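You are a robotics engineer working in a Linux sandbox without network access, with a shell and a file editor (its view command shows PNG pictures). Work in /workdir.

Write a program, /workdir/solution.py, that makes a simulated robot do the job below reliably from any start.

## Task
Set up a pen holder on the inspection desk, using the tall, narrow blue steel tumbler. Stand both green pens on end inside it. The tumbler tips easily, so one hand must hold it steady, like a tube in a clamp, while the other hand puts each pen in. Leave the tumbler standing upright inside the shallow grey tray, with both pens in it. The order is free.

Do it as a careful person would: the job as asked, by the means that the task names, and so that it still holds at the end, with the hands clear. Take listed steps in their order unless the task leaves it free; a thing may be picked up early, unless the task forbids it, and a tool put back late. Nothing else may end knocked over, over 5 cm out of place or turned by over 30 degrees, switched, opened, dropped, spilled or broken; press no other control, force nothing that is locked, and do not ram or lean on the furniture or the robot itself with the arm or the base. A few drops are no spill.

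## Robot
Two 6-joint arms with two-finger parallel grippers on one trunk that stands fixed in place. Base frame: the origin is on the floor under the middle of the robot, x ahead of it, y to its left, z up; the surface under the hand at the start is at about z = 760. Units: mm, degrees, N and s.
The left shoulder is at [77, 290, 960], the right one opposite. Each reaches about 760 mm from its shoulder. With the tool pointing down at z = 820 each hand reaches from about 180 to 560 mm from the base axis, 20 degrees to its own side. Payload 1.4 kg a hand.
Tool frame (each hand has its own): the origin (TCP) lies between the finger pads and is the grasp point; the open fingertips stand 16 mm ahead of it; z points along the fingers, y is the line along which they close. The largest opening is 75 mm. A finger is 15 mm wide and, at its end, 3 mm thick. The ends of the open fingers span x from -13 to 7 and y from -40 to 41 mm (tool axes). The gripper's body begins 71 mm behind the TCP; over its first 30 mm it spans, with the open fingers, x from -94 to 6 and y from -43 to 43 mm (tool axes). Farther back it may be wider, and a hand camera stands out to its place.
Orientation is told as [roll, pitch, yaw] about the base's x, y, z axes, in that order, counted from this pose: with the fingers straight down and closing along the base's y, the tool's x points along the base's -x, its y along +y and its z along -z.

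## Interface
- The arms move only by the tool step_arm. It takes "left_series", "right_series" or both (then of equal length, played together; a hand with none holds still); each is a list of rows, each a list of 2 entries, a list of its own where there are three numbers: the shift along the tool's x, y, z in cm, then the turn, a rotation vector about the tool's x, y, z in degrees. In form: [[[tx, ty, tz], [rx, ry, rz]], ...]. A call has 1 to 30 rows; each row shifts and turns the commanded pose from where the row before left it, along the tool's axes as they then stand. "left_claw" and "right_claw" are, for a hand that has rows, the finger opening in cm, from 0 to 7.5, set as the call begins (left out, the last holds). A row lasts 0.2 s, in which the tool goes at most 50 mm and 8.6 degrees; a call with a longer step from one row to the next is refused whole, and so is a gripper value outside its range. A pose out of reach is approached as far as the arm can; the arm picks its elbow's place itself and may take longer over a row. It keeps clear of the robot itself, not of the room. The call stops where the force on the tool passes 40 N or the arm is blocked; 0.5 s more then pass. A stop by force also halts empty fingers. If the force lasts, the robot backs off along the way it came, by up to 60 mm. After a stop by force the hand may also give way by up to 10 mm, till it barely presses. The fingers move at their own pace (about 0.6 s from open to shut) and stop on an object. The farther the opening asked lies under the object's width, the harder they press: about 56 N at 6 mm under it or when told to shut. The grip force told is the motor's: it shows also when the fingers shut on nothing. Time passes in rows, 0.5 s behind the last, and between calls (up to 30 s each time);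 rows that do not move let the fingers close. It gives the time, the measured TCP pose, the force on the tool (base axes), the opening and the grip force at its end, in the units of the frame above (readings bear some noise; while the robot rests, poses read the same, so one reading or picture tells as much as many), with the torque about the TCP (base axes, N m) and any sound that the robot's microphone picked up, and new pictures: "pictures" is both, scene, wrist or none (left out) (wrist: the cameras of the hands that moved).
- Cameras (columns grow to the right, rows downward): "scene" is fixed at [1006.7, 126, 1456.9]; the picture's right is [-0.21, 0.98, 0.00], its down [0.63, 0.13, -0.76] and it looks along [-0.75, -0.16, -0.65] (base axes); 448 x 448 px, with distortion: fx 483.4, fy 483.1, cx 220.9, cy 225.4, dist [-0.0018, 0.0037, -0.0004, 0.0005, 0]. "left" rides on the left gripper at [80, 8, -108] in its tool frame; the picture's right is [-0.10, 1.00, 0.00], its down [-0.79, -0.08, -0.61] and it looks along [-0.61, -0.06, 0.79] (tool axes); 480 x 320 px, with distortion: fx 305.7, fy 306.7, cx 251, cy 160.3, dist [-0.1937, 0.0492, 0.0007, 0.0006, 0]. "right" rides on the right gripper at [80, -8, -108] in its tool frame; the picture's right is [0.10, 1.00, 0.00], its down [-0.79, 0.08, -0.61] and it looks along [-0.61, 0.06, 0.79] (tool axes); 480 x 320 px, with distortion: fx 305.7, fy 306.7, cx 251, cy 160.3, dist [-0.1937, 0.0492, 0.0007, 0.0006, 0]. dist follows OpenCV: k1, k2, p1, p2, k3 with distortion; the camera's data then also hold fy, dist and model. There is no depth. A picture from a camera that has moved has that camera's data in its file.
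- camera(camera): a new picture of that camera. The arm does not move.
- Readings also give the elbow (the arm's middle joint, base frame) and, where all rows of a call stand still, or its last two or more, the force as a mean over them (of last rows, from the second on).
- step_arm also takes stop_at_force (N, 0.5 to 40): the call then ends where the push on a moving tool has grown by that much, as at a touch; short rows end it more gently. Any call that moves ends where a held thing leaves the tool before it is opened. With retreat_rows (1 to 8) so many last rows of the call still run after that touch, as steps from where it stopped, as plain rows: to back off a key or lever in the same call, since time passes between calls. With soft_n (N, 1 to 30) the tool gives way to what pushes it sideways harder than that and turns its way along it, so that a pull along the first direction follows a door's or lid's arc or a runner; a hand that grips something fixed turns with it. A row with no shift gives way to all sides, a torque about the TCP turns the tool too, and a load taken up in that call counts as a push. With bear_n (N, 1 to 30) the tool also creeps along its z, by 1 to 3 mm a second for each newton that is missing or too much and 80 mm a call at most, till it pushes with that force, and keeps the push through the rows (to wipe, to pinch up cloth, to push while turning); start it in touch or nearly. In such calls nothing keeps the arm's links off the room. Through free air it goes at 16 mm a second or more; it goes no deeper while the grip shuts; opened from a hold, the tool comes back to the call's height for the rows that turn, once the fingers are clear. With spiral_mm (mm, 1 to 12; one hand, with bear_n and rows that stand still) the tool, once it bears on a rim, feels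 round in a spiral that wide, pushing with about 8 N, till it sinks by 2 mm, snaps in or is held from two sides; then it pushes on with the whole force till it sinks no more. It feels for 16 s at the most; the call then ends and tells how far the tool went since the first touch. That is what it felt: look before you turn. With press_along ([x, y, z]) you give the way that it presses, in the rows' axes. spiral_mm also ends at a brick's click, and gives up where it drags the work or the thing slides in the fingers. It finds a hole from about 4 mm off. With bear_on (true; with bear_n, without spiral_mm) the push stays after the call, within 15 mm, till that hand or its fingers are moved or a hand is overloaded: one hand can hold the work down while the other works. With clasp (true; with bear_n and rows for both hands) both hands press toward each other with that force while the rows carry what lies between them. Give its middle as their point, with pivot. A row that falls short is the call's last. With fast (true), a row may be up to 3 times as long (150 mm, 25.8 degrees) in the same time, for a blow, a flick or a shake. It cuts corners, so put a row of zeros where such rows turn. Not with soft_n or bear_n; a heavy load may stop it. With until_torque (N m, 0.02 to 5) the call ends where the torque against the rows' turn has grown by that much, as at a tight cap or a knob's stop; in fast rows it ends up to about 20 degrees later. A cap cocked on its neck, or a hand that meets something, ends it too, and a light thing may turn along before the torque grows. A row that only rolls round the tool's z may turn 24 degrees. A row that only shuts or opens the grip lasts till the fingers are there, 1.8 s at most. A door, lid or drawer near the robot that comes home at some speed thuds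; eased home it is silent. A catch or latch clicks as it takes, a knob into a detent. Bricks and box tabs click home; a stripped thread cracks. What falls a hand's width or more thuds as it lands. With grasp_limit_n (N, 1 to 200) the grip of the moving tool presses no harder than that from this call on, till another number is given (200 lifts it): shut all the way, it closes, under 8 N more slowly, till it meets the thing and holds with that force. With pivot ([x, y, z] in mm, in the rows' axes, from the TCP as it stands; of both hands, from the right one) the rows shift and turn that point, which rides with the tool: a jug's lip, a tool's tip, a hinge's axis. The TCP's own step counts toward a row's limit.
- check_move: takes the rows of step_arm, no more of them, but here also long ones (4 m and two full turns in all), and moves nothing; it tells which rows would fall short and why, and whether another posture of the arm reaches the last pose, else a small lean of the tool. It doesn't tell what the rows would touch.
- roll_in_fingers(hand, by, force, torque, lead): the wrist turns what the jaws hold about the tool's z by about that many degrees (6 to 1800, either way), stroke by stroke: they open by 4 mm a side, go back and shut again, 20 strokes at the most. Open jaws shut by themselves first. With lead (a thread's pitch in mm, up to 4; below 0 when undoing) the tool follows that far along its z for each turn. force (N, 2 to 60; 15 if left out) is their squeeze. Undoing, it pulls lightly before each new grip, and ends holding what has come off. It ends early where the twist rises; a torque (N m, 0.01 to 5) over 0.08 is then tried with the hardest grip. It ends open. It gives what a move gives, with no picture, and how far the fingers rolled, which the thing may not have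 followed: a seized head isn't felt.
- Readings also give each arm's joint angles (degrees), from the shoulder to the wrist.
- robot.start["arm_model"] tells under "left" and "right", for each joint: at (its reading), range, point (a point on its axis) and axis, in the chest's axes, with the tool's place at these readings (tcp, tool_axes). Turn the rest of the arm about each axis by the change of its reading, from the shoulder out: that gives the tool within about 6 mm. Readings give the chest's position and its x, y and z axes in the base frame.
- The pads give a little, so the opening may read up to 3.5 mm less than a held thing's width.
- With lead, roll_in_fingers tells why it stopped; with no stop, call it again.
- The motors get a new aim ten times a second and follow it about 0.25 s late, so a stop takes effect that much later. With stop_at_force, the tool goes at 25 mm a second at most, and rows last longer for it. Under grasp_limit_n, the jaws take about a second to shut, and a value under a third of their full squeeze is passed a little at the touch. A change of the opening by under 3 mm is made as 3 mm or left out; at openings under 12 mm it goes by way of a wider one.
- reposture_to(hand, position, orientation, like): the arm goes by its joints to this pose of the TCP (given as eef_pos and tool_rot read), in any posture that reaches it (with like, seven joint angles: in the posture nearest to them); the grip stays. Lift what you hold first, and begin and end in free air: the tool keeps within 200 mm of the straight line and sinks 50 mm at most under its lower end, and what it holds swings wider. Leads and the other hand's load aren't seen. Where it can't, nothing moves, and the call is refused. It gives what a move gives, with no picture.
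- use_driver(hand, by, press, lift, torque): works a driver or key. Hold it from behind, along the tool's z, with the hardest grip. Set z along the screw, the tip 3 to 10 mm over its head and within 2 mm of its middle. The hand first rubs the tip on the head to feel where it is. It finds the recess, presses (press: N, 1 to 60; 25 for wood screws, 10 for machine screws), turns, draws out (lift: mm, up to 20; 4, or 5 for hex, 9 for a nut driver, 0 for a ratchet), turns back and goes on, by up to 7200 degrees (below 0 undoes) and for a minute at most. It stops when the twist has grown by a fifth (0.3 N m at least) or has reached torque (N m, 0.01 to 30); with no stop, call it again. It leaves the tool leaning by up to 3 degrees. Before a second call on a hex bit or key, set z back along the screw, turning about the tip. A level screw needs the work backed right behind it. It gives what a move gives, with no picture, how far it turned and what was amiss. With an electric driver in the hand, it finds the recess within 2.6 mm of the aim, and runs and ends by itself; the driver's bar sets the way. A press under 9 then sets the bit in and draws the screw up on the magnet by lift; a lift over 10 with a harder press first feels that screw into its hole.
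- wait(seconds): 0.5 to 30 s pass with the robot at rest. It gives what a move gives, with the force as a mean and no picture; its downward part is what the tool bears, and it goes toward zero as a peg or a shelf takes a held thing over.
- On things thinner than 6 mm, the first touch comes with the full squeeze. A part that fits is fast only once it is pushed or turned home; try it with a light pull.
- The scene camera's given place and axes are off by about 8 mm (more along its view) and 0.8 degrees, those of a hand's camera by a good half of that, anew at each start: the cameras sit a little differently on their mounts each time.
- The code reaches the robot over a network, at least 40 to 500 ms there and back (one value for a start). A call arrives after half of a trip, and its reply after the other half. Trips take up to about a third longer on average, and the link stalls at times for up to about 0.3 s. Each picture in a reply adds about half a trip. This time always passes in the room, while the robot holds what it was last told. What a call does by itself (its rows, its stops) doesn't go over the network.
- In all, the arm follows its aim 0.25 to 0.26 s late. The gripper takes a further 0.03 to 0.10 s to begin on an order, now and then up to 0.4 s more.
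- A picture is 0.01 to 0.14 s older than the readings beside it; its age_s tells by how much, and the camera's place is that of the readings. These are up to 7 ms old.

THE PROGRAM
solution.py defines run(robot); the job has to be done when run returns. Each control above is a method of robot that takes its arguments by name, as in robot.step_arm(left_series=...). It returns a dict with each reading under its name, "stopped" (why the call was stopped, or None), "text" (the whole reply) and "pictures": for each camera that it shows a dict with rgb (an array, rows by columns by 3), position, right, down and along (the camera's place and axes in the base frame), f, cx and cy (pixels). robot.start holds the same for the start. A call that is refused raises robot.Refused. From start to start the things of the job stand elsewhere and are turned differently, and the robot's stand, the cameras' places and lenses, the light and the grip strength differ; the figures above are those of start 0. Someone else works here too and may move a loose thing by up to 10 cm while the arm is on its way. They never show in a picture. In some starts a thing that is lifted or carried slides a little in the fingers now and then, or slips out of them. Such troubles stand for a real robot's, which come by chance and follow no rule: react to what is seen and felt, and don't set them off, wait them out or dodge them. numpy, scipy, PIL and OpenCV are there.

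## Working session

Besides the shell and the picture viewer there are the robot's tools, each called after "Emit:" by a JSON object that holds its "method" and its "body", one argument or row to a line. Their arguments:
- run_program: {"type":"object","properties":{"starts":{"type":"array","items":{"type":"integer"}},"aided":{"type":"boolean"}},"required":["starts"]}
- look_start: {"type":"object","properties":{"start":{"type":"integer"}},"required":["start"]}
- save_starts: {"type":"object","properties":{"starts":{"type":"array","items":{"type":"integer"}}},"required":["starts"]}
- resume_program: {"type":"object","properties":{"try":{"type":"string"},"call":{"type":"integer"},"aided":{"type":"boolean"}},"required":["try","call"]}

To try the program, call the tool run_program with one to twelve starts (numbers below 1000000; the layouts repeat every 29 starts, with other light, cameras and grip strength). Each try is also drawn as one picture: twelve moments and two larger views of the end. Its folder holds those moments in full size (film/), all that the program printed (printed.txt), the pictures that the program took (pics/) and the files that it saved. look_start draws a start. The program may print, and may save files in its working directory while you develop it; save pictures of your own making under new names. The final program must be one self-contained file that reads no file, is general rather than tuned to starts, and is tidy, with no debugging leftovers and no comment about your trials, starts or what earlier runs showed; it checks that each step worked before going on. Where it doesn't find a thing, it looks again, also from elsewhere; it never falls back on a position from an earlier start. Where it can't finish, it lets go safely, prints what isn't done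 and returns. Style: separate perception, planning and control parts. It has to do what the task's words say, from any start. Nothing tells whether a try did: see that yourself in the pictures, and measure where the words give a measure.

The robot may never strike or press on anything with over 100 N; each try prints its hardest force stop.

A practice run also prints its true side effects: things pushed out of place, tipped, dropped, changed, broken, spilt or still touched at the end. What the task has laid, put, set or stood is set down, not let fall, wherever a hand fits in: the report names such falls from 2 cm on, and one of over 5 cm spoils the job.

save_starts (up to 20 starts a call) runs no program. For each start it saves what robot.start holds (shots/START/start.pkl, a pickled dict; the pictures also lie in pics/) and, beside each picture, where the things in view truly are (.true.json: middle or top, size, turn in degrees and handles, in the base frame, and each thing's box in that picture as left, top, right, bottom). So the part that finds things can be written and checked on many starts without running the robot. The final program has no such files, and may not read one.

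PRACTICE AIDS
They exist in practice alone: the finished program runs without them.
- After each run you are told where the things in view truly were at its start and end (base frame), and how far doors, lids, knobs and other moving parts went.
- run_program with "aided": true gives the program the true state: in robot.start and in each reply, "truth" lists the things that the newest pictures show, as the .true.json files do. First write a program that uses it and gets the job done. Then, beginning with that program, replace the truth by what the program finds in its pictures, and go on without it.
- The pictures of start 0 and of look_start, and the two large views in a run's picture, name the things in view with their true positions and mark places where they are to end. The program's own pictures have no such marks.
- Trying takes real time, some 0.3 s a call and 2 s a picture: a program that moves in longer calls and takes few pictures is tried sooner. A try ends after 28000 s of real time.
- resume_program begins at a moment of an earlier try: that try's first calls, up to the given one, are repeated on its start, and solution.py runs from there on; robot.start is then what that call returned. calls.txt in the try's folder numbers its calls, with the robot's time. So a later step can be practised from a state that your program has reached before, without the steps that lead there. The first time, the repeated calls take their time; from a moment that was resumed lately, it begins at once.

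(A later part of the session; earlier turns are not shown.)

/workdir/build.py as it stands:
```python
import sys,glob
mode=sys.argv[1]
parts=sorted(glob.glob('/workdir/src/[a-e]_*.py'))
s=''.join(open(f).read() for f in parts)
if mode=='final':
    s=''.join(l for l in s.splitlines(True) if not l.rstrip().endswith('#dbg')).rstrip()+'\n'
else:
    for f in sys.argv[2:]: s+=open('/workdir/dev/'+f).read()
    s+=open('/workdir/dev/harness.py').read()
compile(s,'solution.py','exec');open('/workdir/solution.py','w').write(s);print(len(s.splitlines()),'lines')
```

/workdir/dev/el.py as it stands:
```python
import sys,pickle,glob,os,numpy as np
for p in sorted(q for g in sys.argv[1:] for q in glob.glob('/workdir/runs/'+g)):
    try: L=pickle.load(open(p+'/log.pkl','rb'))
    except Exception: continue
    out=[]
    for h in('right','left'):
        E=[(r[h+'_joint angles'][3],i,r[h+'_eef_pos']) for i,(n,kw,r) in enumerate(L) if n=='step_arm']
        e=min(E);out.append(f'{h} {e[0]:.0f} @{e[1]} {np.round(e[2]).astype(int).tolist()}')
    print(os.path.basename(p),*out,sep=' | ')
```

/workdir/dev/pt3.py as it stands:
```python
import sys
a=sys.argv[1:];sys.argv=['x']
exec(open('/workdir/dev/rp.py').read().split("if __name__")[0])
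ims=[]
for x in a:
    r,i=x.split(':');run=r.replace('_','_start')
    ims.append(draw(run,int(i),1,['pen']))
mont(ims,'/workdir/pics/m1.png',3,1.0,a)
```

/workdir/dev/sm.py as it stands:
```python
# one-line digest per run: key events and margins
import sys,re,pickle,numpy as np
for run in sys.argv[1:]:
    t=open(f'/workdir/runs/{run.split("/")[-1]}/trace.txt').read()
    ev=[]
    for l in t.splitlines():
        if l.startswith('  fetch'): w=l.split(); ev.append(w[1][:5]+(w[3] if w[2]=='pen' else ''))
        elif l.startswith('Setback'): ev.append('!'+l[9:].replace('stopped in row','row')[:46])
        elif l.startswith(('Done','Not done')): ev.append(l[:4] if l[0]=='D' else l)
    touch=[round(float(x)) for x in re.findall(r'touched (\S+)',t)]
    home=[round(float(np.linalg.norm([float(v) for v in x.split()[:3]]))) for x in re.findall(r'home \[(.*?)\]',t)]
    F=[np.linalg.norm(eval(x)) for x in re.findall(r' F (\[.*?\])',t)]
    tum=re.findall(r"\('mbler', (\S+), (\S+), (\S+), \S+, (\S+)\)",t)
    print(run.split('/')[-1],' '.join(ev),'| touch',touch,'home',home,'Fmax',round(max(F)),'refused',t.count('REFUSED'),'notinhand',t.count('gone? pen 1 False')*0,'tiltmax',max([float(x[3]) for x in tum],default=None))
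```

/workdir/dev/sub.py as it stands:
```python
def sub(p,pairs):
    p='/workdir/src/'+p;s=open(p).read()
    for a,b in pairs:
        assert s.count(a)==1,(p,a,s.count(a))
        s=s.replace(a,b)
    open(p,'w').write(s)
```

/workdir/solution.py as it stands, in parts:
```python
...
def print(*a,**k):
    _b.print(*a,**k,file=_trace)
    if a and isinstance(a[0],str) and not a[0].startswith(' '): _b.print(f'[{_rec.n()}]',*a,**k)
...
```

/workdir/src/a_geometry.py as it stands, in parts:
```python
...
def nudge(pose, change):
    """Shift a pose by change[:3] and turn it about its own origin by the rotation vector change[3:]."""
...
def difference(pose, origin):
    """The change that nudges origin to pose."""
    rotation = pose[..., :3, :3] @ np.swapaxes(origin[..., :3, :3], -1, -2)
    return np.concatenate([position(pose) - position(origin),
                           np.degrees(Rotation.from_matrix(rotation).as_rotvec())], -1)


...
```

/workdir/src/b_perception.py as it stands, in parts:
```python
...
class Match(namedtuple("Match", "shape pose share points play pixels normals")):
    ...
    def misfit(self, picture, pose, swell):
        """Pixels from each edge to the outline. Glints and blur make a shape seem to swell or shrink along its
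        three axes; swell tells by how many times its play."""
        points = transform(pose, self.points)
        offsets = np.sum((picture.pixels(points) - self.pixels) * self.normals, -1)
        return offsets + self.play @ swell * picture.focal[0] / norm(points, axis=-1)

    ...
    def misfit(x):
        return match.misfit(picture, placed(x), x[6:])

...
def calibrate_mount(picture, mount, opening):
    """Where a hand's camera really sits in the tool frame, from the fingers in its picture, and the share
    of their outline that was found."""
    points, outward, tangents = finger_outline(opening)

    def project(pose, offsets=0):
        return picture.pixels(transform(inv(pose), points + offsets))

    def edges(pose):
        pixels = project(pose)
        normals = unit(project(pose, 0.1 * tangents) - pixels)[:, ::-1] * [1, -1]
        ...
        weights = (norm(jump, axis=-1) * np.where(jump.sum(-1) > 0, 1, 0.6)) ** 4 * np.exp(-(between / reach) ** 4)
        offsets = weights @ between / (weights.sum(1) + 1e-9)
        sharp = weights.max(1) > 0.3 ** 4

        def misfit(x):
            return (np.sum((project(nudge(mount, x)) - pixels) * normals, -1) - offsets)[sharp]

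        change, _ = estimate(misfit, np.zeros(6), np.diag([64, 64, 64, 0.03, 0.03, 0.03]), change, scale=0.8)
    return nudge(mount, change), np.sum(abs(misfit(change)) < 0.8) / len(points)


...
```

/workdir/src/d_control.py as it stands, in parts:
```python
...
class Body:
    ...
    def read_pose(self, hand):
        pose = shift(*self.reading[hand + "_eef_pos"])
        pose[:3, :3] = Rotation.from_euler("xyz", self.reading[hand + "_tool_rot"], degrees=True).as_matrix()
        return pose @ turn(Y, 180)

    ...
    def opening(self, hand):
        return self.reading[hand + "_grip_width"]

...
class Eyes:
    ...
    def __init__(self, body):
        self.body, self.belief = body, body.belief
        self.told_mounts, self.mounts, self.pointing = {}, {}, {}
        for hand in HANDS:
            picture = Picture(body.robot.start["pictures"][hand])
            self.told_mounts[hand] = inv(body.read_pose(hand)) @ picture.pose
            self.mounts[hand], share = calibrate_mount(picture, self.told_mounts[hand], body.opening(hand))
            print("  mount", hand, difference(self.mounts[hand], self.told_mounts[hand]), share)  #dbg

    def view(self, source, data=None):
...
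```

```bash
cd /workdir; python3 dev/sm.py runs/018_*; python3 dev/el.py '018_*'; sed -n '/#53 /,/#64 /p' runs/018_start27/trace.txt | grep -v "settle\|fuse\|pointing\|gone" | sed "s/(' tray'[^)]*)//" | cut -c1-200; echo; sed -n '/#170 /,/#196 /p' runs/018_start20/trace.txt | grep -v "settle\|pointing\|gone" | sed "s/(' tray'[^)]*)//" | cut -c1-200
```

```text
018_start11 relay1 !the pen has been moved. relay1 pick1 relay2 pick2 Done | touch [1, 3, 1, -1, 0, -4, 0] home [0, 1] Fmax 13 refused 1 notinhand 0 tiltmax 2.0
018_start2 move relay1 !the pen is not where it was. relay1 pick1 relay2 pick2 Done | touch [-2, 0, -1, -1, -4, -2, -4, 1] home [1, 5] Fmax 10 refused 0 notinhand 0 tiltmax 2.0
018_start20 relay1 pick1 move move !the tumbler slid in the fingers and was set do relay2 pick2 !row 14 (left hand): the held thing left the to !the tumbler slid in the fingers and was set do Done | touch [-3, -3, -1, 16, 3, -1, 0, -1, 6, -2] home [1, 5] Fmax 10 refused 2 notinhand 0 tiltmax 2.0
018_start27 relay2 pick2 !row 6 (right hand): the held thing left the to pick2 relay1 pick1 !the tumbler slid in the fingers and was set do Done | touch [9, 12, 6, 5, -1, 0, 3, 6, 0] home [3, 2] Fmax 9 refused 2 notinhand 0 tiltmax 2.0
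018_start28 relay2 pick2 relay1 pick1 !the pen has shifted in the fingers. pick1 !the tumbler slid in the fingers and was set do Done | touch [-4, -1, -1, -5, -6, -5, -12, -7, 13, 1] home [6, 0] Fmax 16 refused 2 notinhand 0 tiltmax 2.0
018_start11 | right 56 @85 [397, 119, 1091] | left 83 @172 [370, 383, 1073]
018_start2 | right 54 @93 [527, 49, 970] | left 77 @179 [531, 38, 940]
018_start20 | right 64 @158 [432, -91, 1095] | left 83 @234 [356, 384, 1074]
018_start27 | right 60 @153 [464, 69, 953] | left 85 @238 [368, 379, 1081]
018_start28 | right 45 @132 [475, 72, 1178] | left 74 @4 [495, 228, 921]
    #53 r n7 {'bear_n': 3} t 81.4 [419.9, -358.3, 776.0] F [-0.97, 0.96, 4.63] w 35.9 0.0 
      touched 6.118639387606322
    #54 camera right ('mbler', 464, 77, 850, -155, 0) ('pen', 426, -409, 764, -80, 54) ('pen', 358, -178, 765, -155, 0) 
      offset 0 [ 0.2  0.8  5.6 -0.1 -0.4 -0.1]
    #55 r n7 {'bear_n': 2, 'grasp_limit_n': 22, 'right_claw': 0.0} t 86.0 [421.9, -359.4, 775.9] F [-1.57, 0.97, 6.16] w 11.2 22.0 
    #56 r n2 {'grasp_limit_n': 45.0, 'right_claw': 0.0} t 87.0 [422.0, -359.5, 775.9] F [-2.65, 0.53, 6.63] w 11.1 43.4 
    #57 r n6  t 89.3 [415.7, -361.9, 816.9] F [-0.6, -0.1, 0.4] w 0.0 38.8 {'stopped': 'stopped in row 6 (right hand): the held thing left the tool; the commanded pose is now the measured one'}
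Setback: stopped in row 6 (right hand): the held thing left the tool; the commanded pose is now the measured one.
    #58 r n2  t 90.3 [415.7, -361.8, 816.9] F [-0.23, 0.08, 0.25] w 0.0 39.4 
    #59 r n4 {'right_claw': 1.8} t 92.0 [415.7, -361.8, 816.9] F [0.06, 0.12, -0.22] w 18.0 0.1 
    #60 r n3  t 93.3 [415.7, -361.8, 816.9] F [-0.09, 0.21, 0.04] w 18.0 0.1 
    #61 camera scene ('mbler', 464, 76, 850, -155, 0) ('pen', 473, -404, 765, -85, 179) ('pen', 358, -178, 765, -155, 0) 
      adopt pen 2 [ 471.7 -379.1  765. ]
    #62 camera scene ('mbler', 464, 76, 850, -155, 0) ('pen', 473, -404, 765, -85, 179) ('pen', 358, -178, 765, -155, 0) 
  fetch pick pen 2 -6.356533031959017 {'pen 1': (array([ 378.4, -167.3,  765.2]), -154), 'pen 2': (array([ 471.7, -379. ,  765. ]), -84)}
    #63 r n4 {'right_claw': 3.6} t 96.0 [466.4, -348.5, 829.8] F [-4.3, -2.1, 1.5] w 36.0 0.0 
    #64 camera right ('mbler', 464, 76, 850, -155, 0) ('pen', 473, -404, 765, -85, 179) ('pen', 358, -178, 765, -155, 0) 

    #170 camera right ('mbler', 435, 20, 850, -173, 0) ('pen', 435, 30, 836, -100, 81) ('pen', 436, 14, 903, -103, 87) 
    #171 r n4  t 326.2 [437.0, 14.9, 957.5] F [0.9, -0.1, 1.0] w 8.9 52.7 
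    #172 r n3  t 327.8 [435.9, 15.6, 954.6] F [-0.8, -0.8, 0.9] w 8.9 52.9 
    #173 r n6  t 330.0 [435.9, 17.7, 939.0] F [1.0, -0.7, 2.4] w 8.9 53.4 
    #174 r n3  t 331.6 [436.6, 18.8, 937.1] F [-0.3, 0.3, 3.1] w 8.9 52.7 
    #175 r n3  t 333.2 [436.6, 18.6, 937.0] F [2.4, 2.4, 3.5] w 8.9 52.4 
      home [-1.  -3.6 -2.8 -1.2  0.3 -0.5]
    #176 r n4 {'right_claw': 1.8} t 335.2 [434.1, 19.0, 937.1] F [2.07, 1.41, 3.97] w 17.8 0.0 
    #177 r n11  t 338.4 [434.5, -17.4, 1060.5] F [0.1, 1.6, -1.5] w 17.8 0.1 
    #178 camera right ('mbler', 435, 19, 850, -173, 1) ('pen', 435, 30, 836, -101, 80) ('pen', 431, 19, 833, -77, 106) 
    #179 r n20 {'right_claw': 3.6} t 344.2 [371.9, -374.8, 1097.0] F [1.5, -0.4, 0.7] w 35.9 0.2 
    #180 camera scene ('mbler', 435, 19, 850, -173, 0) ('pen', 435, 30, 836, -101, 80) ('pen', 431, 19, 833, -77, 106) 
      fuse tumbler share 1.00/65 surprise 4 
      fuse tray share 0.86/32 surprise 16 
      carried [441.6  13.1 759.5] 0.0 grasp [  3.8  -0.7 115.1]
    #181 l n14  t 349.0 [441.0, 14.1, 921.1] F [-0.7, 1.1, -2.5] w 54.3 51.7 {'stopped': 'stopped in row 14 (left hand): the held thing left the tool; the commanded pose is now the measured one'}
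Setback: stopped in row 14 (left hand): the held thing left the tool; the commanded pose is now the measured one.
    #182 r n2  t 350.4 [371.9, -374.4, 1096.9] F [-0.03, 0.28, 0.14] w 35.9 0.0 
    #183 r n3  t 352.0 [371.9, -374.4, 1096.9] F [0.18, 0.22, 0.07] w 35.9 0.0 
    #184 camera scene ('mbler', 424, 33, 850, -166, 0) ('pen', 422, 43, 836, -92, 81) ('pen', 420, 32, 833, -71, 106) 
      fuse tumbler share 0.99/75 surprise 24 REFUSED
      fuse tumbler share 0.99/75 surprise 4 
      fuse tray share 0.88/37 surprise 11 
    #185 camera scene ('mbler', 424, 33, 850, -166, 0) ('pen', 422, 43, 836, -92, 81) ('pen', 420, 32, 833, -71, 106) 
      fuse tumbler share 1.00/74 surprise 3 
      fuse tray share 0.85/34 surprise 5 
      carried [431.3  20.6 769.9] 1.0 grasp [ 13.4  -0.6 155.9]
    #186 camera scene ('mbler', 424, 33, 850, -166, 0) ('pen', 422, 43, 836, -92, 81) ('pen', 420, 32, 833, -71, 106) 
      fuse tumbler share 1.00/74 surprise 2 
      fuse tray share 0.86/36 surprise 10 
    #187 l n7 {'bear_n': 3} t 357.4 [443.7, 12.8, 920.9] F [-0.91, 0.87, 4.42] w 54.3 52.9 
      touched 5.956650184925593
    #188 l n4 {'left_claw': 7.5} t 359.5 [442.8, 13.4, 918.9] F [-0.73, 0.46, 3.13] w 75.1 0.0 
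    #189 l n11  t 362.6 [409.7, 72.6, 922.3] F [1.7, -1.5, -2.0] w 75.1 0.2 
Setback: the tumbler slid in the fingers and was set down.
    #190 r n2  t 364.0 [371.8, -374.5, 1096.9] F [0.18, -0.1, -0.23] w 35.9 0.0 
    #191 r n3  t 365.6 [371.8, -374.5, 1096.9] F [0.18, 0.3, 0.32] w 35.9 0.0 
    #192 camera scene ('mbler', 426, 32, 850, -166, 0) ('pen', 425, 42, 836, -91, 81) ('pen', 422, 31, 833, -71, 107) 
      fuse tumbler share 1.00/117 surprise 5 
      fuse tray share 0.93/41 surprise 5 
    #193 camera scene ('mbler', 426, 32, 850, -166, 0) ('pen', 425, 42, 836, -91, 81) ('pen', 422, 31, 833, -71, 107) 
      fuse tumbler share 0.99/116 surprise 3 
      fuse tray share 0.95/42 surprise 12 
    #194 l n10 {'left_claw': 7.5} t 370.2 [302.8, 156.6, 987.0] F [1.9, -0.2, 0.5] w 75.1 0.1 
    #195 camera left ('mbler', 426, 32, 850, -166, 0) ('pen', 425, 42, 836, -91, 81) ('pen', 422, 31, 833, -71, 107) 
      fuse tumbler share 0.98/123 surprise 4 
      fuse tray share 1.00/36 surprise 7 
    #196 l n6 {'left_claw': 7.5} t 373.4 [372.4, 135.1, 922.3] F [-0.4, -0.8, 2.4] w 75.1 0.1 
```

```bash
cd /workdir; python3 build.py final; awk 'length>120 {print FILENAME": "FNR": "length}' solution.py; python3 -m pyflakes solution.py 2>&1 | head; python3 - <<'E'
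import ast,re,collections
s=open('/workdir/solution.py').read();t=ast.parse(s)
names=collections.Counter(re.findall(r'[A-Za-z_]\w*',s))
defs=set()
for n in ast.walk(t):
    if isinstance(n,(ast.FunctionDef,ast.ClassDef)): defs.add(n.name)
    if isinstance(n,ast.Name) and isinstance(n.ctx,ast.Store): defs.add(n.id)
    if isinstance(n,ast.Attribute) and isinstance(n.ctx,ast.Store): defs.add(n.attr)
print('once:',[d for d in defs if names[d]==1])
for f in ast.walk(t):
    if isinstance(f,ast.FunctionDef):
        st={n.id for n in ast.walk(f) if isinstance(n,ast.Name) and isinstance(n.ctx,ast.Store)}|{a.arg for a in f.args.args}
        ld={n.id for n in ast.walk(f) if isinstance(n,ast.Name) and isinstance(n.ctx,ast.Load)}
        u=st-ld-{'_','self','cls'}
        if u: print(f.name,u)
print([ (m.start(),s[m.start()-60:m.end()+20]) for m in re.finditer(r'\n{4,}',s)])
for m in re.finditer(r'(?<!\n\n)\n(def|class|# ===) ',s): print(repr(s[m.start()-40:m.end()+20]))
print(re.findall(r'Tumbler\.FLOOR|cls\.FLOOR',s), s[-200:])
E
grep -n "print" solution.py
```

```text
1956 lines
python3.13: No module named pyflakes
once: ['run']
outline {'eye'}
is_gone {'picture', 'pose'}
__init__ {'share'}
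[]
'=======================================\n\ndef shift(x=0.0, y=0.0, '
'=======================================\n\ndef sample(image, pixels'
'=======================================\n\nclass Setback(Exception):\n'
'=======================================\n\ndef require(outcome, tro'
[]    if job.work():
        print("Done: both pens stand in the tumbler, and the tumbler stands in the tray.")
    else:
        job.let_go()
        print(f"Not done: {'; '.join(job.left_undone())}.")

1918:                print(f"Setback: {trouble}.")
1953:        print("Done: both pens stand in the tumbler, and the tumbler stands in the tray.")
1956:        print(f"Not done: {'; '.join(job.left_undone())}.")
```

```bash
cd /workdir; grep -h "  mount" runs/01[2-8]_*/trace.txt | awk '{print $NF}' | sort -n | awk '{a[NR]=$1} END{print NR, a[1],a[2],a[3],a[5],a[10],a[int(NR/2)],a[NR]}'; grep -h "  mount" runs/01[5-8]_*/trace.txt | sort -u | head -20; grep -n "FLOOR" src/*.py | cut -c1-140
```

```text
80 0.8444444444444444 0.8888888888888888 0.8888888888888888 0.9111111111111111 0.9333333333333333 0.9777777777777777 1.0
  mount left [ 0.2 -0.7 -7.5  0.1 -0.1 -0. ] 0.8888888888888888
  mount left [ 0.5 11.6  3.2 -0.  -0.1 -0. ] 0.9888888888888889
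  mount left [ 1.  -3.3 -6.5  0.4  0.  -0.2] 0.8888888888888888
  mount left [ 1.9  3.4 -0.6  0.1  0.2 -0.1] 0.9777777777777777
  mount left [ 2.2  1.6  7.   0.1 -0.3  0. ] 0.9333333333333333
  mount left [ 3.3  0.5 -2.3  0.1  0.1 -0.1] 0.9666666666666667
  mount left [ 4.4 -1.5 -5.7  0.1  0.  -0.1] 0.9777777777777777
  mount left [ 4.6  3.6 -4.7  0.  -0.1  0.1] 0.9666666666666667
  mount left [ 8.7  2.8 -1.3  0.2  0.  -0.1] 0.9333333333333333
  mount left [-0.5  1.6 -6.  -0.1 -0.  -0. ] 0.9888888888888889
  mount left [-1.5  2.   1.6 -0.  -0.1 -0.1] 0.9888888888888889
  mount left [-2.7 -1.   3.7 -0.1 -0.1  0.2] 0.9333333333333333
  mount left [-3.   1.4  5.4 -0.2 -0.1  0.2] 0.9888888888888889
  mount left [-3.6 -3.1 -3.2 -0.   0.1 -0.1] 0.9333333333333333
  mount left [-3.7  5.5 -3.1 -0.2  0.   0.1] 0.9777777777777777
  mount left [-3.8 -5.8  2.4 -0.1  0.   0.1] 0.9222222222222223
  mount left [-6.3  5.9  4.2 -0.2  0.   0. ] 0.9333333333333333
  mount left [-7.4  1.2  6.6  0.3 -0.2 -0.2] 0.9888888888888889
  mount left [11.2  3.1 -7.4  0.1 -0.1 -0.1] 0.9777777777777777
  mount right [ 0.1  1.7  2.7 -0.1 -0.   0. ] 0.9555555555555556
src/b_perception.py:194:    HEIGHT, RADIUS, MOUTH, FLOOR = 180.0, 34.0, 24.0, 8.0
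src/b_perception.py:362:    HEIGHT, FLOOR = 40.0, 8.0
src/c_planning.py:392:    feet = transform(room.tray, np.stack(np.broadcast_arrays(along, 0, Tray.FLOOR), -1))
src/d_control.py:173:        raised = at(height + Tray.FLOOR)
src/e_task.py:208:            self.carry(lambda: standing(position(belief.pose("tray") @ shift(along, 0, Tray.FLOOR)), azimuth))
```

```bash
cd /workdir; grep -n "told_mounts" src/*.py dev/harness.py dev/rp.py | cut -c1-120; cat > /tmp/e.py <<'E'
exec(open('/workdir/dev/sub.py').read())
sub('b_perception.py',[('HEIGHT, RADIUS, MOUTH, FLOOR = 180.0, 34.0, 24.0, 8.0','HEIGHT, RADIUS, MOUTH = 180.0, 34.0, 24.0'),
('''    """Where a hand's camera really sits in the tool frame, from the fingers in its picture, and the share
    of their outline that was found."""''','''    """Where a hand's camera really sits in the tool frame, from the fingers in its picture; the told mount
    where too little of their outline is found."""'''),
('''    return nudge(mount, change), np.sum(abs(misfit(change)) < 0.8) / len(points)
''','''    return nudge(mount, change) if np.sum(abs(misfit(change)) < 0.8) > len(points) / 2 else mount
''')])
sub('d_control.py',[('''        self.told_mounts, self.mounts, self.pointing = {}, {}, {}
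''','''        self.mounts, self.pointing = {}, {}
'''),('''            self.told_mounts[hand] = inv(body.read_pose(hand)) @ picture.pose
            self.mounts[hand], share = calibrate_mount(picture, self.told_mounts[hand], body.opening(hand))
            print("  mount", hand, difference(self.mounts[hand], self.told_mounts[hand]), share)  #dbg
''','''            told = inv(body.read_pose(hand)) @ picture.pose
            self.mounts[hand] = calibrate_mount(picture, told, body.opening(hand))
            print("  mount", hand, difference(self.mounts[hand], told))  #dbg
''')])
E
python3 /tmp/e.py; python3 build.py dev; cp -r src dev/src_v6
```

```text
src/d_control.py:130:        self.told_mounts, self.mounts, self.pointing = {}, {}, {}
src/d_control.py:133:            self.told_mounts[hand] = inv(body.read_pose(hand)) @ picture.pose
src/d_control.py:134:            self.mounts[hand], share = calibrate_mount(picture, self.told_mounts[hand], body.openin
src/d_control.py:135:            print("  mount", hand, difference(self.mounts[hand], self.told_mounts[hand]), share)  #
2004 lines
```

Emit:
{"method": "run_program", "body": {
  "starts": [100,101,102,103,104,105,106,107],
  "aided": true
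}}

```text
start 100: the program ran to its end; ended at 363 s after 235 calls; force stops 0; side effects: none; picture: runs/019_start100/film.png
truly, at the start (base frame, mm): steel tumbler middle [557.0, -137.0, 850.0], turned -135.0 degrees; pen middle [450.0, -333.0, 765.0], turned -142.0 degrees; flask top [557.0, -137.0, 768.0], turned -135.0 degrees; pen middle [431.0, -168.0, 765.0], turned -84.0 degrees; sample tray top [544.0, 257.0, 768.0], turned 55.0 degrees; sample tray middle [544.0, 257.0, 780.0], turned 55.0 degrees
truly, at the end (base frame, mm): steel tumbler middle [549.0, 259.0, 858.0], turned -107.0 degrees; pen middle [546.0, 267.0, 845.0], turned -83.0 degrees; pen middle [539.0, 259.0, 843.0], turned -72.0 degrees; sample tray middle [544.0, 257.0, 780.0], turned 55.0 degrees
truly, parts that move: qc desk left drawer slides from 0 (shut) to 427 (open) mm: 0 at the start, 0 to 0 on the way, 0 at the end; qc desk right drawer slides from 0 (shut) to 427 (open) mm: 0 at the start, 0 to 0 on the way, 0 at the end
[92] Setback: the pen is not where it was.
[168] Setback: the tumbler is not seen standing in the left hand.
[235] Done: both pens stand in the tumbler, and the tumbler stands in the tray.
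[235] cpu 19

start 101: the program ran to its end; ended at 234 s after 156 calls; force stops 0; side effects: none; picture: runs/019_start101/film.png
truly, at the start (base frame, mm): steel tumbler middle [326.0, 24.0, 850.0], turned -36.0 degrees; pen middle [410.0, -310.0, 765.0], turned -85.0 degrees; pen middle [332.0, -150.0, 765.0], turned -162.0 degrees; sample tray top [339.0, 259.0, 768.0], turned 167.0 degrees; sample tray middle [339.0, 259.0, 780.0], turned 167.0 degrees; head route card middle [560.0, -100.0, 760.0], turned -87.0 degrees; QC PASS stamp middle [560.0, 380.0, 799.0], turned -90.0 degrees; ink pad middle [600.0, 50.0, 768.0], turned -90.0 degrees; cord route card middle [560.0, 230.0, 760.0], turned -90.0 degrees; inspection form middle [630.0, 530.0, 760.0], its own corners [[521.0, 598.0, 760.0], [529.0, 451.0, 761.0], [739.0, 461.0, 760.0], [731.0, 609.0, 760.0]], 100% lying open; rocker switch middle [690.0, -130.0, 774.0], turned -102.0 degrees; carbon brush middle [680.0, -210.0, 767.0], turned -93.0 degrees; qc desk left drawer middle [494.0, 337.0, 604.0], slid to 0.0 (shut 0.0, open 427.0); ball bearing middle [700.0, -80.0, 764.0], turned -111.0 degrees
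truly, at the end (base frame, mm): steel tumbler middle [345.0, 262.0, 858.0], turned -5.0 degrees; pen middle [339.0, 272.0, 845.0], turned -52.0 degrees; pen middle [339.0, 261.0, 843.0], turned -30.0 degrees; sample tray middle [339.0, 259.0, 780.0], turned 167.0 degrees; QC PASS stamp middle [560.0, 380.0, 799.0], turned -90.0 degrees; cord route card middle [560.0, 230.0, 760.0], turned -90.0 degrees; grey rag middle [632.0, -425.0, 773.0], its own corners [[604.0, -333.0, 761.0], [666.0, -415.0, 762.0], [652.0, -538.0, 764.0], [543.0, -433.0, 762.0]], 38% lying open
truly, parts that move: qc desk left drawer slides from 0 (shut) to 427 (open) mm: 0 at the start, 0 to 0 on the way, 0 at the end
[20] Setback: the pen has been moved.
[156] Done: both pens stand in the tumbler, and the tumbler stands in the tray.
[156] cpu 13

start 102: the program ran to its end; ended at 308 s after 173 calls; force stops 0; side effects: none; picture: runs/019_start102/film.png
truly, at the start (base frame, mm): steel tumbler middle [425.0, 3.0, 850.0], turned 96.0 degrees; pen middle [453.0, -300.0, 765.0], turned 10.0 degrees; flask top [425.0, 3.0, 768.0], turned 96.0 degrees; pen middle [523.0, -49.0, 765.0], turned -75.0 degrees; sample tray top [527.0, 286.0, 768.0], turned -87.0 degrees; sample tray middle [527.0, 286.0, 780.0], turned -87.0 degrees; head route card middle [660.0, -50.0, 760.0], turned -87.0 degrees; qc desk right drawer middle [594.0, -148.0, 604.0], slid to 0.0 (shut 0.0, open 427.0)
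truly, at the end (base frame, mm): steel tumbler middle [534.0, 291.0, 858.0], turned 159.0 degrees; pen middle [525.0, 295.0, 844.0], turned -15.0 degrees; sample tray middle [527.0, 286.0, 780.0], turned -87.0 degrees; QC PASS stamp middle [660.0, 430.0, 799.0], turned -90.0 degrees; cord route card middle [660.0, 280.0, 760.0], turned -90.0 degrees
truly, parts that move: qc desk right drawer slides from 0 (shut) to 427 (open) mm: 0 at the start, 0 to 0 on the way, 0 at the end
[173] Done: both pens stand in the tumbler, and the tumbler stands in the tray.
[173] cpu 14

start 103: the program ran to its end; ended at 293 s after 194 calls; force stops 0; side effects: none; picture: runs/019_start103/film.png
truly, at the start (base frame, mm): steel tumbler middle [452.0, -169.0, 850.0], turned 86.0 degrees; pen middle [372.0, -283.0, 765.0], turned -107.0 degrees; flask top [452.0, -169.0, 768.0], turned 86.0 degrees; pen middle [341.0, -92.0, 765.0], turned 109.0 degrees; sample tray top [411.0, 249.0, 768.0], turned 98.0 degrees; sample tray middle [411.0, 249.0, 780.0], turned 98.0 degrees; head route card middle [610.0, -150.0, 760.0], turned -87.0 degrees; qc desk right drawer middle [544.0, -248.0, 604.0], slid to 0.0 (shut 0.0, open 427.0); ink pad middle [650.0, 0.0, 768.0], turned -90.0 degrees; cord route card middle [610.0, 180.0, 760.0], turned -90.0 degrees; carbon brush middle [730.0, -260.0, 767.0], turned -93.0 degrees; rocker switch middle [740.0, -180.0, 774.0], turned -102.0 degrees
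truly, at the end (base frame, mm): steel tumbler middle [421.0, 244.0, 858.0], turned -158.0 degrees; flask top [421.0, 244.0, 776.0], turned -158.0 degrees; sample tray top [411.0, 249.0, 768.0], turned 98.0 degrees; sample tray middle [411.0, 249.0, 780.0], turned 98.0 degrees; QC PASS stamp middle [610.0, 330.0, 799.0], turned -90.0 degrees; cord route card middle [610.0, 180.0, 760.0], turned -90.0 degrees
truly, parts that move: qc desk right drawer slides from 0 (shut) to 427 (open) mm: 0 at the start, 0 to 0 on the way, 0 at the end; qc desk left drawer slides from 0 (shut) to 427 (open) mm: 0 at the start, 0 to 0 on the way, 0 at the end
[46] Setback: the pen has been moved.
[194] Done: both pens stand in the tumbler, and the tumbler stands in the tray.
[194] cpu 29

start 104: the program ran to its end; ended at 300 s after 195 calls; force stops 0; side effects: none; picture: runs/019_start104/film.png
truly, at the start (base frame, mm): steel tumbler middle [497.0, -18.0, 850.0], turned 118.0 degrees; pen middle [380.0, -390.0, 765.0], turned 87.0 degrees; flask top [497.0, -18.0, 768.0], turned 118.0 degrees; pen middle [449.0, -148.0, 765.0], turned 13.0 degrees; sample tray top [447.0, 196.0, 768.0], turned 7.0 degrees; sample tray middle [447.0, 196.0, 780.0], turned 7.0 degrees
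truly, at the end (base frame, mm): steel tumbler middle [453.0, 200.0, 858.0], turned 148.0 degrees; flask top [453.0, 200.0, 776.0], turned 148.0 degrees; sample tray top [447.0, 196.0, 768.0], turned 7.0 degrees; sample tray middle [447.0, 196.0, 780.0], turned 7.0 degrees; QC PASS stamp middle [660.0, 330.0, 799.0], turned -90.0 degrees
truly, parts that move: qc desk left drawer slides from 0 (shut) to 427 (open) mm: 0 at the start, 0 to 0 on the way, 0 at the end; qc desk right drawer slides from 0 (shut) to 427 (open) mm: 0 at the start, 0 to 0 on the way, 0 at the end
[118] Setback: stopped in row 6 (right hand): the held thing left the tool; the commanded pose is now the measured one.
[195] Done: both pens stand in the tumbler, and the tumbler stands in the tray.
[195] cpu 19

start 105: the program ran to its end; ended at 266 s after 178 calls; force stops 0; side effects: none; picture: runs/019_start105/film.png
truly, at the start (base frame, mm): steel tumbler middle [496.0, -28.0, 850.0], turned 178.0 degrees; pen middle [471.0, -206.0, 765.0], turned -174.0 degrees; flask top [496.0, -28.0, 768.0], turned 178.0 degrees; pen middle [557.0, -88.0, 765.0], turned -94.0 degrees; sample tray top [484.0, 263.0, 768.0], turned 144.0 degrees; sample tray middle [484.0, 263.0, 780.0], turned 144.0 degrees; head route card middle [660.0, -50.0, 760.0], turned -87.0 degrees
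truly, at the end (base frame, mm): steel tumbler middle [490.0, 264.0, 858.0], turned -139.0 degrees; flask top [490.0, 264.0, 776.0], turned -139.0 degrees; sample tray middle [484.0, 263.0, 780.0], turned 144.0 degrees
truly, parts that move: qc desk right drawer slides from 0 (shut) to 427 (open) mm: 0 at the start, 0 to 0 on the way, 0 at the end
[178] Done: both pens stand in the tumbler, and the tumbler stands in the tray.
[178] cpu 13

start 106: the program ran to its end; ended at 386 s after 242 calls; force stops 0; side effects: none; picture: runs/019_start106/film.png
truly, at the start (base frame, mm): steel tumbler middle [437.0, 68.0, 850.0], turned 89.0 degrees; pen middle [383.0, -259.0, 765.0], turned -4.0 degrees; flask top [437.0, 68.0, 768.0], turned 89.0 degrees; pen middle [393.0, -26.0, 765.0], turned -32.0 degrees; sample tray top [407.0, 255.0, 768.0], turned -144.0 degrees; sample tray middle [407.0, 255.0, 780.0], turned -144.0 degrees; ink pad middle [650.0, 100.0, 768.0], turned -90.0 degrees; cord route card middle [610.0, 280.0, 760.0], turned -90.0 degrees; head route card middle [610.0, -50.0, 760.0], turned -87.0 degrees
truly, at the end (base frame, mm): steel tumbler middle [415.0, 252.0, 858.0], turned 127.0 degrees; sample tray top [407.0, 255.0, 768.0], turned -144.0 degrees; sample tray middle [407.0, 255.0, 780.0], turned -144.0 degrees; QC PASS stamp middle [610.0, 430.0, 799.0], turned -90.0 degrees; cord route card middle [610.0, 280.0, 760.0], turned -90.0 degrees; grey rag middle [682.0, -375.0, 773.0], its own corners [[654.0, -283.0, 761.0], [716.0, -365.0, 762.0], [702.0, -488.0, 764.0], [593.0, -383.0, 762.0]], 38% lying open
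truly, parts that move: qc desk left drawer slides from 0 (shut) to 427 (open) mm: 0 at the start, 0 to 0 on the way, 0 at the end; qc desk right drawer slides from 0 (shut) to 427 (open) mm: 0 at the start, 0 to 0 on the way, 0 at the end
[139] Setback: the right hand did not arrive.
[242] Done: both pens stand in the tumbler, and the tumbler stands in the tray.
[242] cpu 26

start 107: the program ran to its end; ended at 321 s after 192 calls; force stops 0; side effects: none; picture: runs/019_start107/film.png
truly, at the start (base frame, mm): steel tumbler middle [462.0, -17.0, 850.0], turned -171.0 degrees; pen middle [409.0, -237.0, 765.0], turned -35.0 degrees; flask top [462.0, -17.0, 768.0], turned -171.0 degrees; pen middle [450.0, -84.0, 765.0], turned -178.0 degrees; sample tray top [481.0, 186.0, 768.0], turned 28.0 degrees; sample tray middle [481.0, 186.0, 780.0], turned 28.0 degrees; cord route card middle [660.0, 230.0, 760.0], turned -90.0 degrees; ink pad middle [700.0, 50.0, 768.0], turned -90.0 degrees; head route card middle [660.0, -100.0, 760.0], turned -87.0 degrees
truly, at the end (base frame, mm): steel tumbler middle [489.0, 191.0, 858.0], turned -158.0 degrees; pen middle [484.0, 199.0, 844.0], turned -92.0 degrees; sample tray top [481.0, 186.0, 768.0], turned 28.0 degrees; sample tray middle [481.0, 186.0, 780.0], turned 28.0 degrees; QC PASS stamp middle [660.0, 380.0, 799.0], turned -90.0 degrees
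truly, parts that move: qc desk right drawer slides from 0 (shut) to 427 (open) mm: 0 at the start, 0 to 0 on the way, 0 at the end; qc desk left drawer slides from 0 (shut) to 427 (open) mm: 0 at the start, 0 to 0 on the way, 0 at the end
[90] Setback: the pen has not left the fingers.
[192] Done: both pens stand in the tumbler, and the tumbler stands in the tray.
[192] cpu 23
```

```bash
cd /workdir; cat > dev/seg.sh <<'E'
#!/bin/bash
# seg.sh RUN from to [keep-regex-off]
sed -n "/#$2 /,/#$3 /p" /workdir/runs/${1/_/_start}/trace.txt | grep -v "${4:-settle\|pointing}" | sed "s/(' tray'[^)]*)//" | cut -c1-190
E
chmod +x dev/seg.sh; python3 dev/sm.py runs/019_* | cut -c1-260; dev/seg.sh 019_100 160 172; echo; dev/seg.sh 019_106 134 146 pointing; echo; dev/seg.sh 019_107 87 100
```

```text
019_start100 relay2 pick2 relay1 !the pen is not where it was. move relay1 pick1 !the tumbler is not seen standing in the left h Done | touch [4, 6, 10, -3, 2, 1, 0, 1, -10] home [3, 1] Fmax 12 refused 0 notinhand 0 tiltmax 2.0
019_start101 pick2 !the pen has been moved. pick2 relay1 pick1 Done | touch [5, -5, -4, -6, 1] home [4, 2] Fmax 9 refused 1 notinhand 0 tiltmax 1.0
019_start102 relay1 pick1 relay2 pick2 Done | touch [-2, -2, -2, 6, 5, 0, -2] home [4, 2] Fmax 9 refused 2 notinhand 0 tiltmax 2.0
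019_start103 move relay2 !the pen has been moved. pick2 relay1 pick1 Done | touch [-1, 4, -2, -1, 0, -4] home [4, 1] Fmax 8 refused 1 notinhand 0 tiltmax 3.0
019_start104 relay2 pick2 relay1 pick1 !row 6 (right hand): the held thing left the to pick1 Done | touch [2, 1, 0, 1, 1, 1, 0, 2] home [1, 1] Fmax 12 refused 0 notinhand 0 tiltmax 2.0
019_start105 relay1 pick1 relay2 pick2 Done | touch [0, 1, 1, 1, 2, 3, 0] home [1, 1] Fmax 11 refused 1 notinhand 0 tiltmax 2.0
019_start106 relay1 pick1 relay2 pick2 !the right hand did not arrive. pick2 Done | touch [-6, -4, 1, -3, -3, -3, -1, 1, 2, 2] home [2, 1] Fmax 9 refused 4 notinhand 0 tiltmax 2.0
019_start107 move relay1 pick1 !the pen has not left the fingers. relay2 pick2 Done | touch [-1, -2, -3, -2, -2, 0, 0, 0, 0] home [2, 2] Fmax 10 refused 0 notinhand 0 tiltmax 2.0
    #160 r n21  t 249.3 [455.9, -88.2, 983.6] F [5.2, 0.2, 0.5] w 8.8 44.6 
    #161 camera right ('mbler', 462, 34, 850, -141, 0) ('pen', 464, 43, 837, -118, 79) ('pen', 457, -74, 931, 67, 91) 
      fuse pen 1 share 1.00/21 surprise 1 
      in hand right [ 0.3 -0.3  0.3  0.1 -0.2 -0.1] [462.3 -73.7 932.1] [   1.3    1.1 -100. ]
    #162 camera scene ('mbler', 462, 34, 850, -141, 0) ('pen', 464, 43, 837, -118, 79) ('pen', 457, -74, 931, 67, 91) 
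      fuse pen 1 share 1.00/22 surprise 1 
      in hand scene [ 0.1 -0.3  0.6  0.1 -0.3 -0.1] [465.9 -74.7 932.4] [   1.9    1.3 -100. ]
    #163 r n8  t 252.6 [441.6, -79.1, 1078.1] F [0.5, -0.1, -2.6] w 8.8 44.8 
    #164 r n8  t 254.9 [450.7, 7.0, 1092.5] F [-4.2, -2.1, -1.2] w 8.8 44.7 
    #165 r n3  t 256.2 [458.7, 9.2, 1085.3] F [-2.0, -0.8, 0.1] w 8.8 45.1 
    #166 r n3  t 257.4 [459.1, 9.1, 1078.7] F [4.4, 0.2, 2.9] w 8.8 45.3 
    #167 camera right ('mbler', 462, 34, 850, -141, 0) ('pen', 464, 43, 837, -118, 79) ('pen', 459, 30, 1027, 81, 94) 
      fuse pen 1 share 0.95/21 surprise 1 
      in hand right [ 0.5 -0.2  0.3  0.1 -0.5 -0.2] [ 467.3   27.5 1030.1] [  1.5   9.1 -99.6]
    #168 camera scene ('mbler', 462, 34, 850, -141, 0) ('pen', 464, 43, 837, -118, 79) ('pen', 459, 30, 1027, 81, 94) 
      fuse pen 1 share 1.00/23 surprise 1 
      in hand scene [ 0.7 -0.2  0.6  0.1 -1.8 -0.2] [ 466.4   29.5 1030.5] [  2.3  11.2 -99.3]
Setback: the tumbler is not seen standing in the left hand.
    #169 r n2  t 259.5 [459.1, 9.1, 1078.4] F [0.43, -0.47, 0.56] w 8.8 44.8 
    #170 r n6  t 261.4 [459.6, 8.0, 1137.7] F [-6.3, -2.3, -4.1] w 8.8 44.2 
    #171 camera scene ('mbler', 462, 34, 850, -141, 0) ('pen', 464, 43, 837, -118, 79) ('pen', 459, 30, 1087, 79, 94) 
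      fuse tray share 1.00/64 surprise 0 
    #172 camera scene ('mbler', 462, 34, 850, -141, 0) ('pen', 464, 43, 837, -118, 79) ('pen', 459, 30, 1087, 78, 94) 

    #134 camera right ('mbler', 438, 67, 850, 90, 0) ('pen', 439, 83, 838, -97, 85) ('pen', 433, 67, 1026, 73, 102) 
      fuse pen 2 share 1.00/22 surprise 4 
      in hand right [-1.6 -0.4  1.6 -0.2 14.5  0.3] [ 428.4   58.3 1031.9] [   0.2   -2.1 -100. ]
    #135 camera scene ('mbler', 438, 67, 850, 90, 0) ('pen', 439, 83, 838, -97, 85) ('pen', 433, 67, 1026, 73, 102) 
      fuse tumbler share 1.00/61 surprise 2 
      in hand scene [-1.5 -0.4  1.4 -0.2 14.6  0.3] [ 428.3   58.1 1031.7] [   0.1   -2.2 -100. ]
      settle [ -0.   -0.9 -50.5   6.1  -1.2  -0.1]
    #136 r n7  t 218.1 [420.4, 43.2, 1050.6] F [-4.1, -2.6, -0.3] w 8.8 38.3 
      settle [-0.4  0.2 -8.9 -0.7  0.8  0.1]
    #137 camera right ('mbler', 438, 67, 850, 90, 0) ('pen', 439, 83, 838, -97, 85) ('pen', 434, 69, 987, 72, 104) 
      fuse pen 2 share 1.00/22 surprise 15 REFUSED
      fuse pen 2 share 1.00/22 surprise 12 
      in hand right [-6.4 -0.7  0.  -0.1 31.6  0.3] [429.   56.5 999. ] [ -3.4 -18.7 -98.2]
    #138 camera scene ('mbler', 438, 67, 850, 90, 0) ('pen', 439, 83, 838, -97, 85) ('pen', 434, 69, 987, 72, 104) 
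      fuse tumbler share 1.00/48 surprise 1 
      in hand scene [-6.4 -0.7 -0.  -0.1 31.6  0.3] [428.9  56.5 999. ] [ -3.4 -18.7 -98.2]
      settle [  0.5   3.  -68.5   6.   -0.6   0.2]
    #139 r n8  t 221.1 [422.2, 52.5, 1026.5] F [-0.2, -1.2, 6.7] w 8.8 38.5 
Setback: the right hand did not arrive.
    #140 r n2  t 222.2 [422.6, 52.4, 1026.2] F [-1.03, -2.03, 6.83] w 8.8 39.2 
    #141 r n7  t 224.2 [422.0, 40.4, 1040.5] F [-0.7, -0.2, -3.4] w 8.8 39.2 
    #142 camera scene ('mbler', 435, 62, 850, 89, 0) ('pen', 441, 77, 838, -120, 81) ('pen', 426, 45, 974, -169, 91) 
      fuse tumbler share 1.00/51 surprise 33 REFUSED
      gone? tray False 2.9
    #143 camera scene ('mbler', 435, 62, 850, 89, 0) ('pen', 441, 77, 838, -120, 81) ('pen', 426, 46, 974, -169, 91) 
      fuse tumbler share 1.00/52 surprise 2 
      gone? tray False 2.9
    #144 r n7  t 227.6 [416.9, 40.3, 1088.2] F [-1.0, -1.5, -1.8] w 8.8 38.9 
      carried [428.3  62.1 757.8] 0.0 grasp [  5.3  -0.4 115.9]
      settle [ 0.   0.  20.2  0.   0.   0. ]
    #145 l n6  t 229.5 [423.2, 63.2, 882.9] F [0.6, -0.1, -4.6] w 66.4 53.2 
      settle [ 5.2 -3.9 17.4 -1.4 -2.5 -0.7]
    #146 l n6  t 231.4 [427.6, 62.2, 893.2] F [0.7, -0.1, -5.1] w 66.4 52.8 

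    #87 r n4  t 145.7 [433.5, 11.0, 937.4] F [-2.6, -1.7, 0.6] w 10.9 44.8 
      home [ 0.4  0.3  1.6 -0.2  0.1 -0. ]
    #88 r n4 {'right_claw': 1.8} t 147.4 [434.5, 11.8, 938.1] F [-1.37, -0.72, 0.78] w 17.9 0.1 
    #89 r n12  t 150.6 [430.5, -10.8, 1078.5] F [-1.7, -0.1, -2.5] w 17.9 0.0 
    #90 camera right ('mbler', 439, 8, 851, -176, 2) ('pen', 436, 17, 837, -105, 74) ('pen', 450, -84, 765, -178, 0) 
      gone? pen 1 False 1.0
Setback: the pen has not left the fingers.
    #91 r n2  t 152.1 [430.5, -10.8, 1078.7] F [-1.1, 0.37, -1.84] w 17.9 0.0 
    #92 r n3  t 153.5 [430.6, -10.8, 1078.9] F [-0.62, 0.13, -2.11] w 17.9 0.0 
    #93 camera scene ('mbler', 439, 8, 851, -176, 2) ('pen', 436, 17, 837, -105, 74) ('pen', 450, -84, 765, -178, 0) 
      fuse tumbler share 1.00/46 surprise 1 
      gone? tray False 3.6
      fuse pen 2 share 1.00/36 surprise 1 
    #94 camera scene ('mbler', 439, 8, 851, -176, 2) ('pen', 436, 17, 837, -105, 74) ('pen', 450, -84, 765, -178, 0) 
      fuse tumbler share 1.00/49 surprise 1 
      gone? tray False 3.6
      fuse pen 2 share 1.00/36 surprise 1 
  fetch relay pen 2 -41.966166241286636 {'pen 2': (array([474.8, -85.3, 766. ]), -177)}
    #95 r n16 {'right_claw': 3.6} t 159.2 [492.4, -74.0, 851.9] F [-1.4, -1.1, 1.1] w 35.9 0.1 
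    #96 r n3  t 160.5 [489.9, -77.6, 835.5] F [-5.7, -1.7, 0.4] w 35.9 0.0 
    #97 camera right ('mbler', 439, 8, 851, -176, 2) ('pen', 436, 17, 837, -105, 74) ('pen', 450, -84, 765, -178, 0) 
      fuse pen 2 share 1.00/26 surprise 2 
      offset 55.0 [ 2.8 -5.2 -1.1 -0.1 -0.1  0.4]
    #98 r n5  t 162.8 [496.1, -80.7, 806.2] F [-1.0, -0.2, 1.7] w 35.9 0.0 
    #99 r n3  t 164.1 [493.0, -81.9, 800.2] F [2.6, 2.1, 0.4] w 35.9 0.1 
    #100 camera right ('mbler', 439, 8, 851, -176, 2) ('pen', 436, 17, 837, -105, 74) ('pen', 450, -84, 765, -178, 0) 
```

```bash
cd /workdir; export OMP_NUM_THREADS=1 OPENBLAS_NUM_THREADS=1; dev/seg.sh 019_106 121 134; python3 dev/rp.py 019_start106 3 1 129 134 137 130 135 138 pen
```

```text
    #121 r n2 {'grasp_limit_n': 45.0, 'right_claw': 0.0} t 195.3 [423.4, -175.9, 777.7] F [-2.77, -0.54, 5.99] w 8.8 38.5 
    #122 r n6  t 197.2 [421.5, -178.3, 813.7] F [0.9, 1.5, -2.6] w 8.8 38.4 
    #123 r n20  t 202.2 [408.6, -37.8, 989.3] F [-1.5, -0.6, -1.8] w 8.8 39.1 
    #124 camera right ('mbler', 438, 67, 850, 90, 0) ('pen', 439, 83, 838, -97, 85) ('pen', 414, -28, 922, 64, 92) 
      fuse pen 2 share 0.91/21 surprise 1 
      in hand right [ 0.5 -0.2  0.2 -0.2  0.3  0.3] [411.3 -34.1 927.2] [  -0.6   -0.1 -100. ]
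    #125 camera scene ('mbler', 438, 67, 850, 90, 0) ('pen', 439, 83, 838, -97, 85) ('pen', 414, -28, 923, 64, 92) 
      fuse tumbler share 1.00/28 surprise 1 
      in hand scene [ 0.5 -0.2  0.2 -0.2  0.3  0.3] [411.2 -34.1 927.2] [  -0.6   -0.1 -100. ]
    #126 r n8  t 205.2 [401.3, -37.1, 1088.8] F [-0.6, 1.0, -2.8] w 8.8 39.1 
    #127 r n9  t 207.6 [421.8, 48.8, 1105.6] F [-0.6, -0.3, -2.1] w 8.8 38.5 
    #128 r n3  t 209.0 [423.2, 53.2, 1100.8] F [4.9, 2.5, 4.5] w 8.8 38.0 
    #129 r n3  t 210.9 [422.6, 54.2, 1094.2] F [-6.0, -4.1, -4.7] w 8.8 38.9 
    #130 camera right ('mbler', 438, 67, 850, 90, 0) ('pen', 439, 83, 838, -97, 85) ('pen', 433, 67, 1027, 71, 96) 
      fuse pen 2 share 1.00/21 surprise 14 REFUSED
      fuse pen 2 share 1.00/21 surprise 10 
      in hand right [-0.9 -0.5  1.9 -0.3 10.5  0.6] [ 428.6   60.8 1031. ] [ -3.1  -8.2 -99.6]
    #131 camera scene ('mbler', 438, 67, 850, 90, 0) ('pen', 439, 83, 838, -97, 85) ('pen', 432, 66, 1025, 72, 96) 
      fuse tumbler share 1.00/58 surprise 2 
      fuse pen 2 share 1.00/12 surprise 5 
      in hand scene [-0.2 -0.5  1.6 -0.3  8.2  0.6] [ 427.2   61.7 1030.6] [ -1.7  -4.1 -99.9]
    #132 r n4  t 213.3 [422.3, 48.1, 1085.8] F [3.9, 2.8, 2.7] w 8.8 38.6 
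    #133 r n3  t 215.2 [421.2, 45.0, 1091.5] F [2.9, 1.2, 0.6] w 8.8 38.9 
    #134 camera right ('mbler', 438, 67, 850, 90, 0) ('pen', 439, 83, 838, -97, 85) ('pen', 433, 67, 1026, 73, 102) Traceback (most recent call last):
  File "/workdir/dev/rp.py", line 33, in <module>
    mont([draw(run,i,sc,names) for i in ids],'/workdir/pics/m1.png',int(sys.argv[2]),1.0,ids)
          ~~~~^^^^^^^^^^^^^^^^
  File "/workdir/dev/rp.py", line 19, in draw
    eyes,v,data=restore(run,i,src);b=eyes.belief
                ~~~~~~~^^^^^^^^^^^
  File "/workdir/dev/rp.py", line 10, in restore
    L,S=load(run);src=src or L[i][1]['camera'];st=deepcopy(S[(i,src)])
                             ~~~~~~~^^^^^^^^^^
KeyError: 'camera'
```

View /workdir/pics/m1.png

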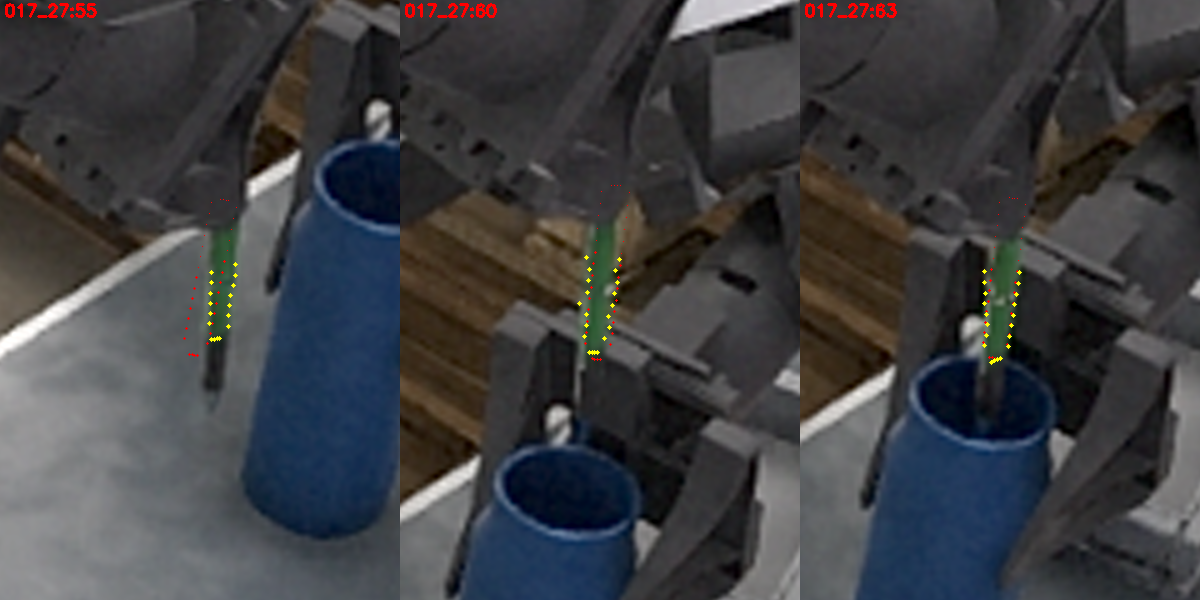

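```bash
cd /workdir; export OMP_NUM_THREADS=1 OPENBLAS_NUM_THREADS=1; python3 dev/pt3.py 019_106:124 019_106:130 019_106:137 019_107:90 019_100:167 019_100:168
```

```text
124 pen 2 share 0.91/21 merit 0.21 [-0.2 -2.   0.1 -0.5  0.8  0. ]
130 pen 2 share 0.78/18 merit 0.08 [-0.4 -1.7 -0.6 -0.9  0.3 -0. ]
137 pen 2 share 0.74/20 merit 0.04 [ 0.2 -2.   8.8 -0.8  2.7  0.2]
90 pen 1 share 0.28/9 merit -1.00 [ -5.8 -10.3   2.9   0.3  -0.9   0.2]
167 pen 1 share 0.95/21 merit 0.25 [-0.2 -2.  -0.5  0.1 -0.1 -0. ]
168 pen 1 share 1.00/23 merit 0.30 [-1.5  0.8 -1.2  0.  -1.2 -0.1]
```

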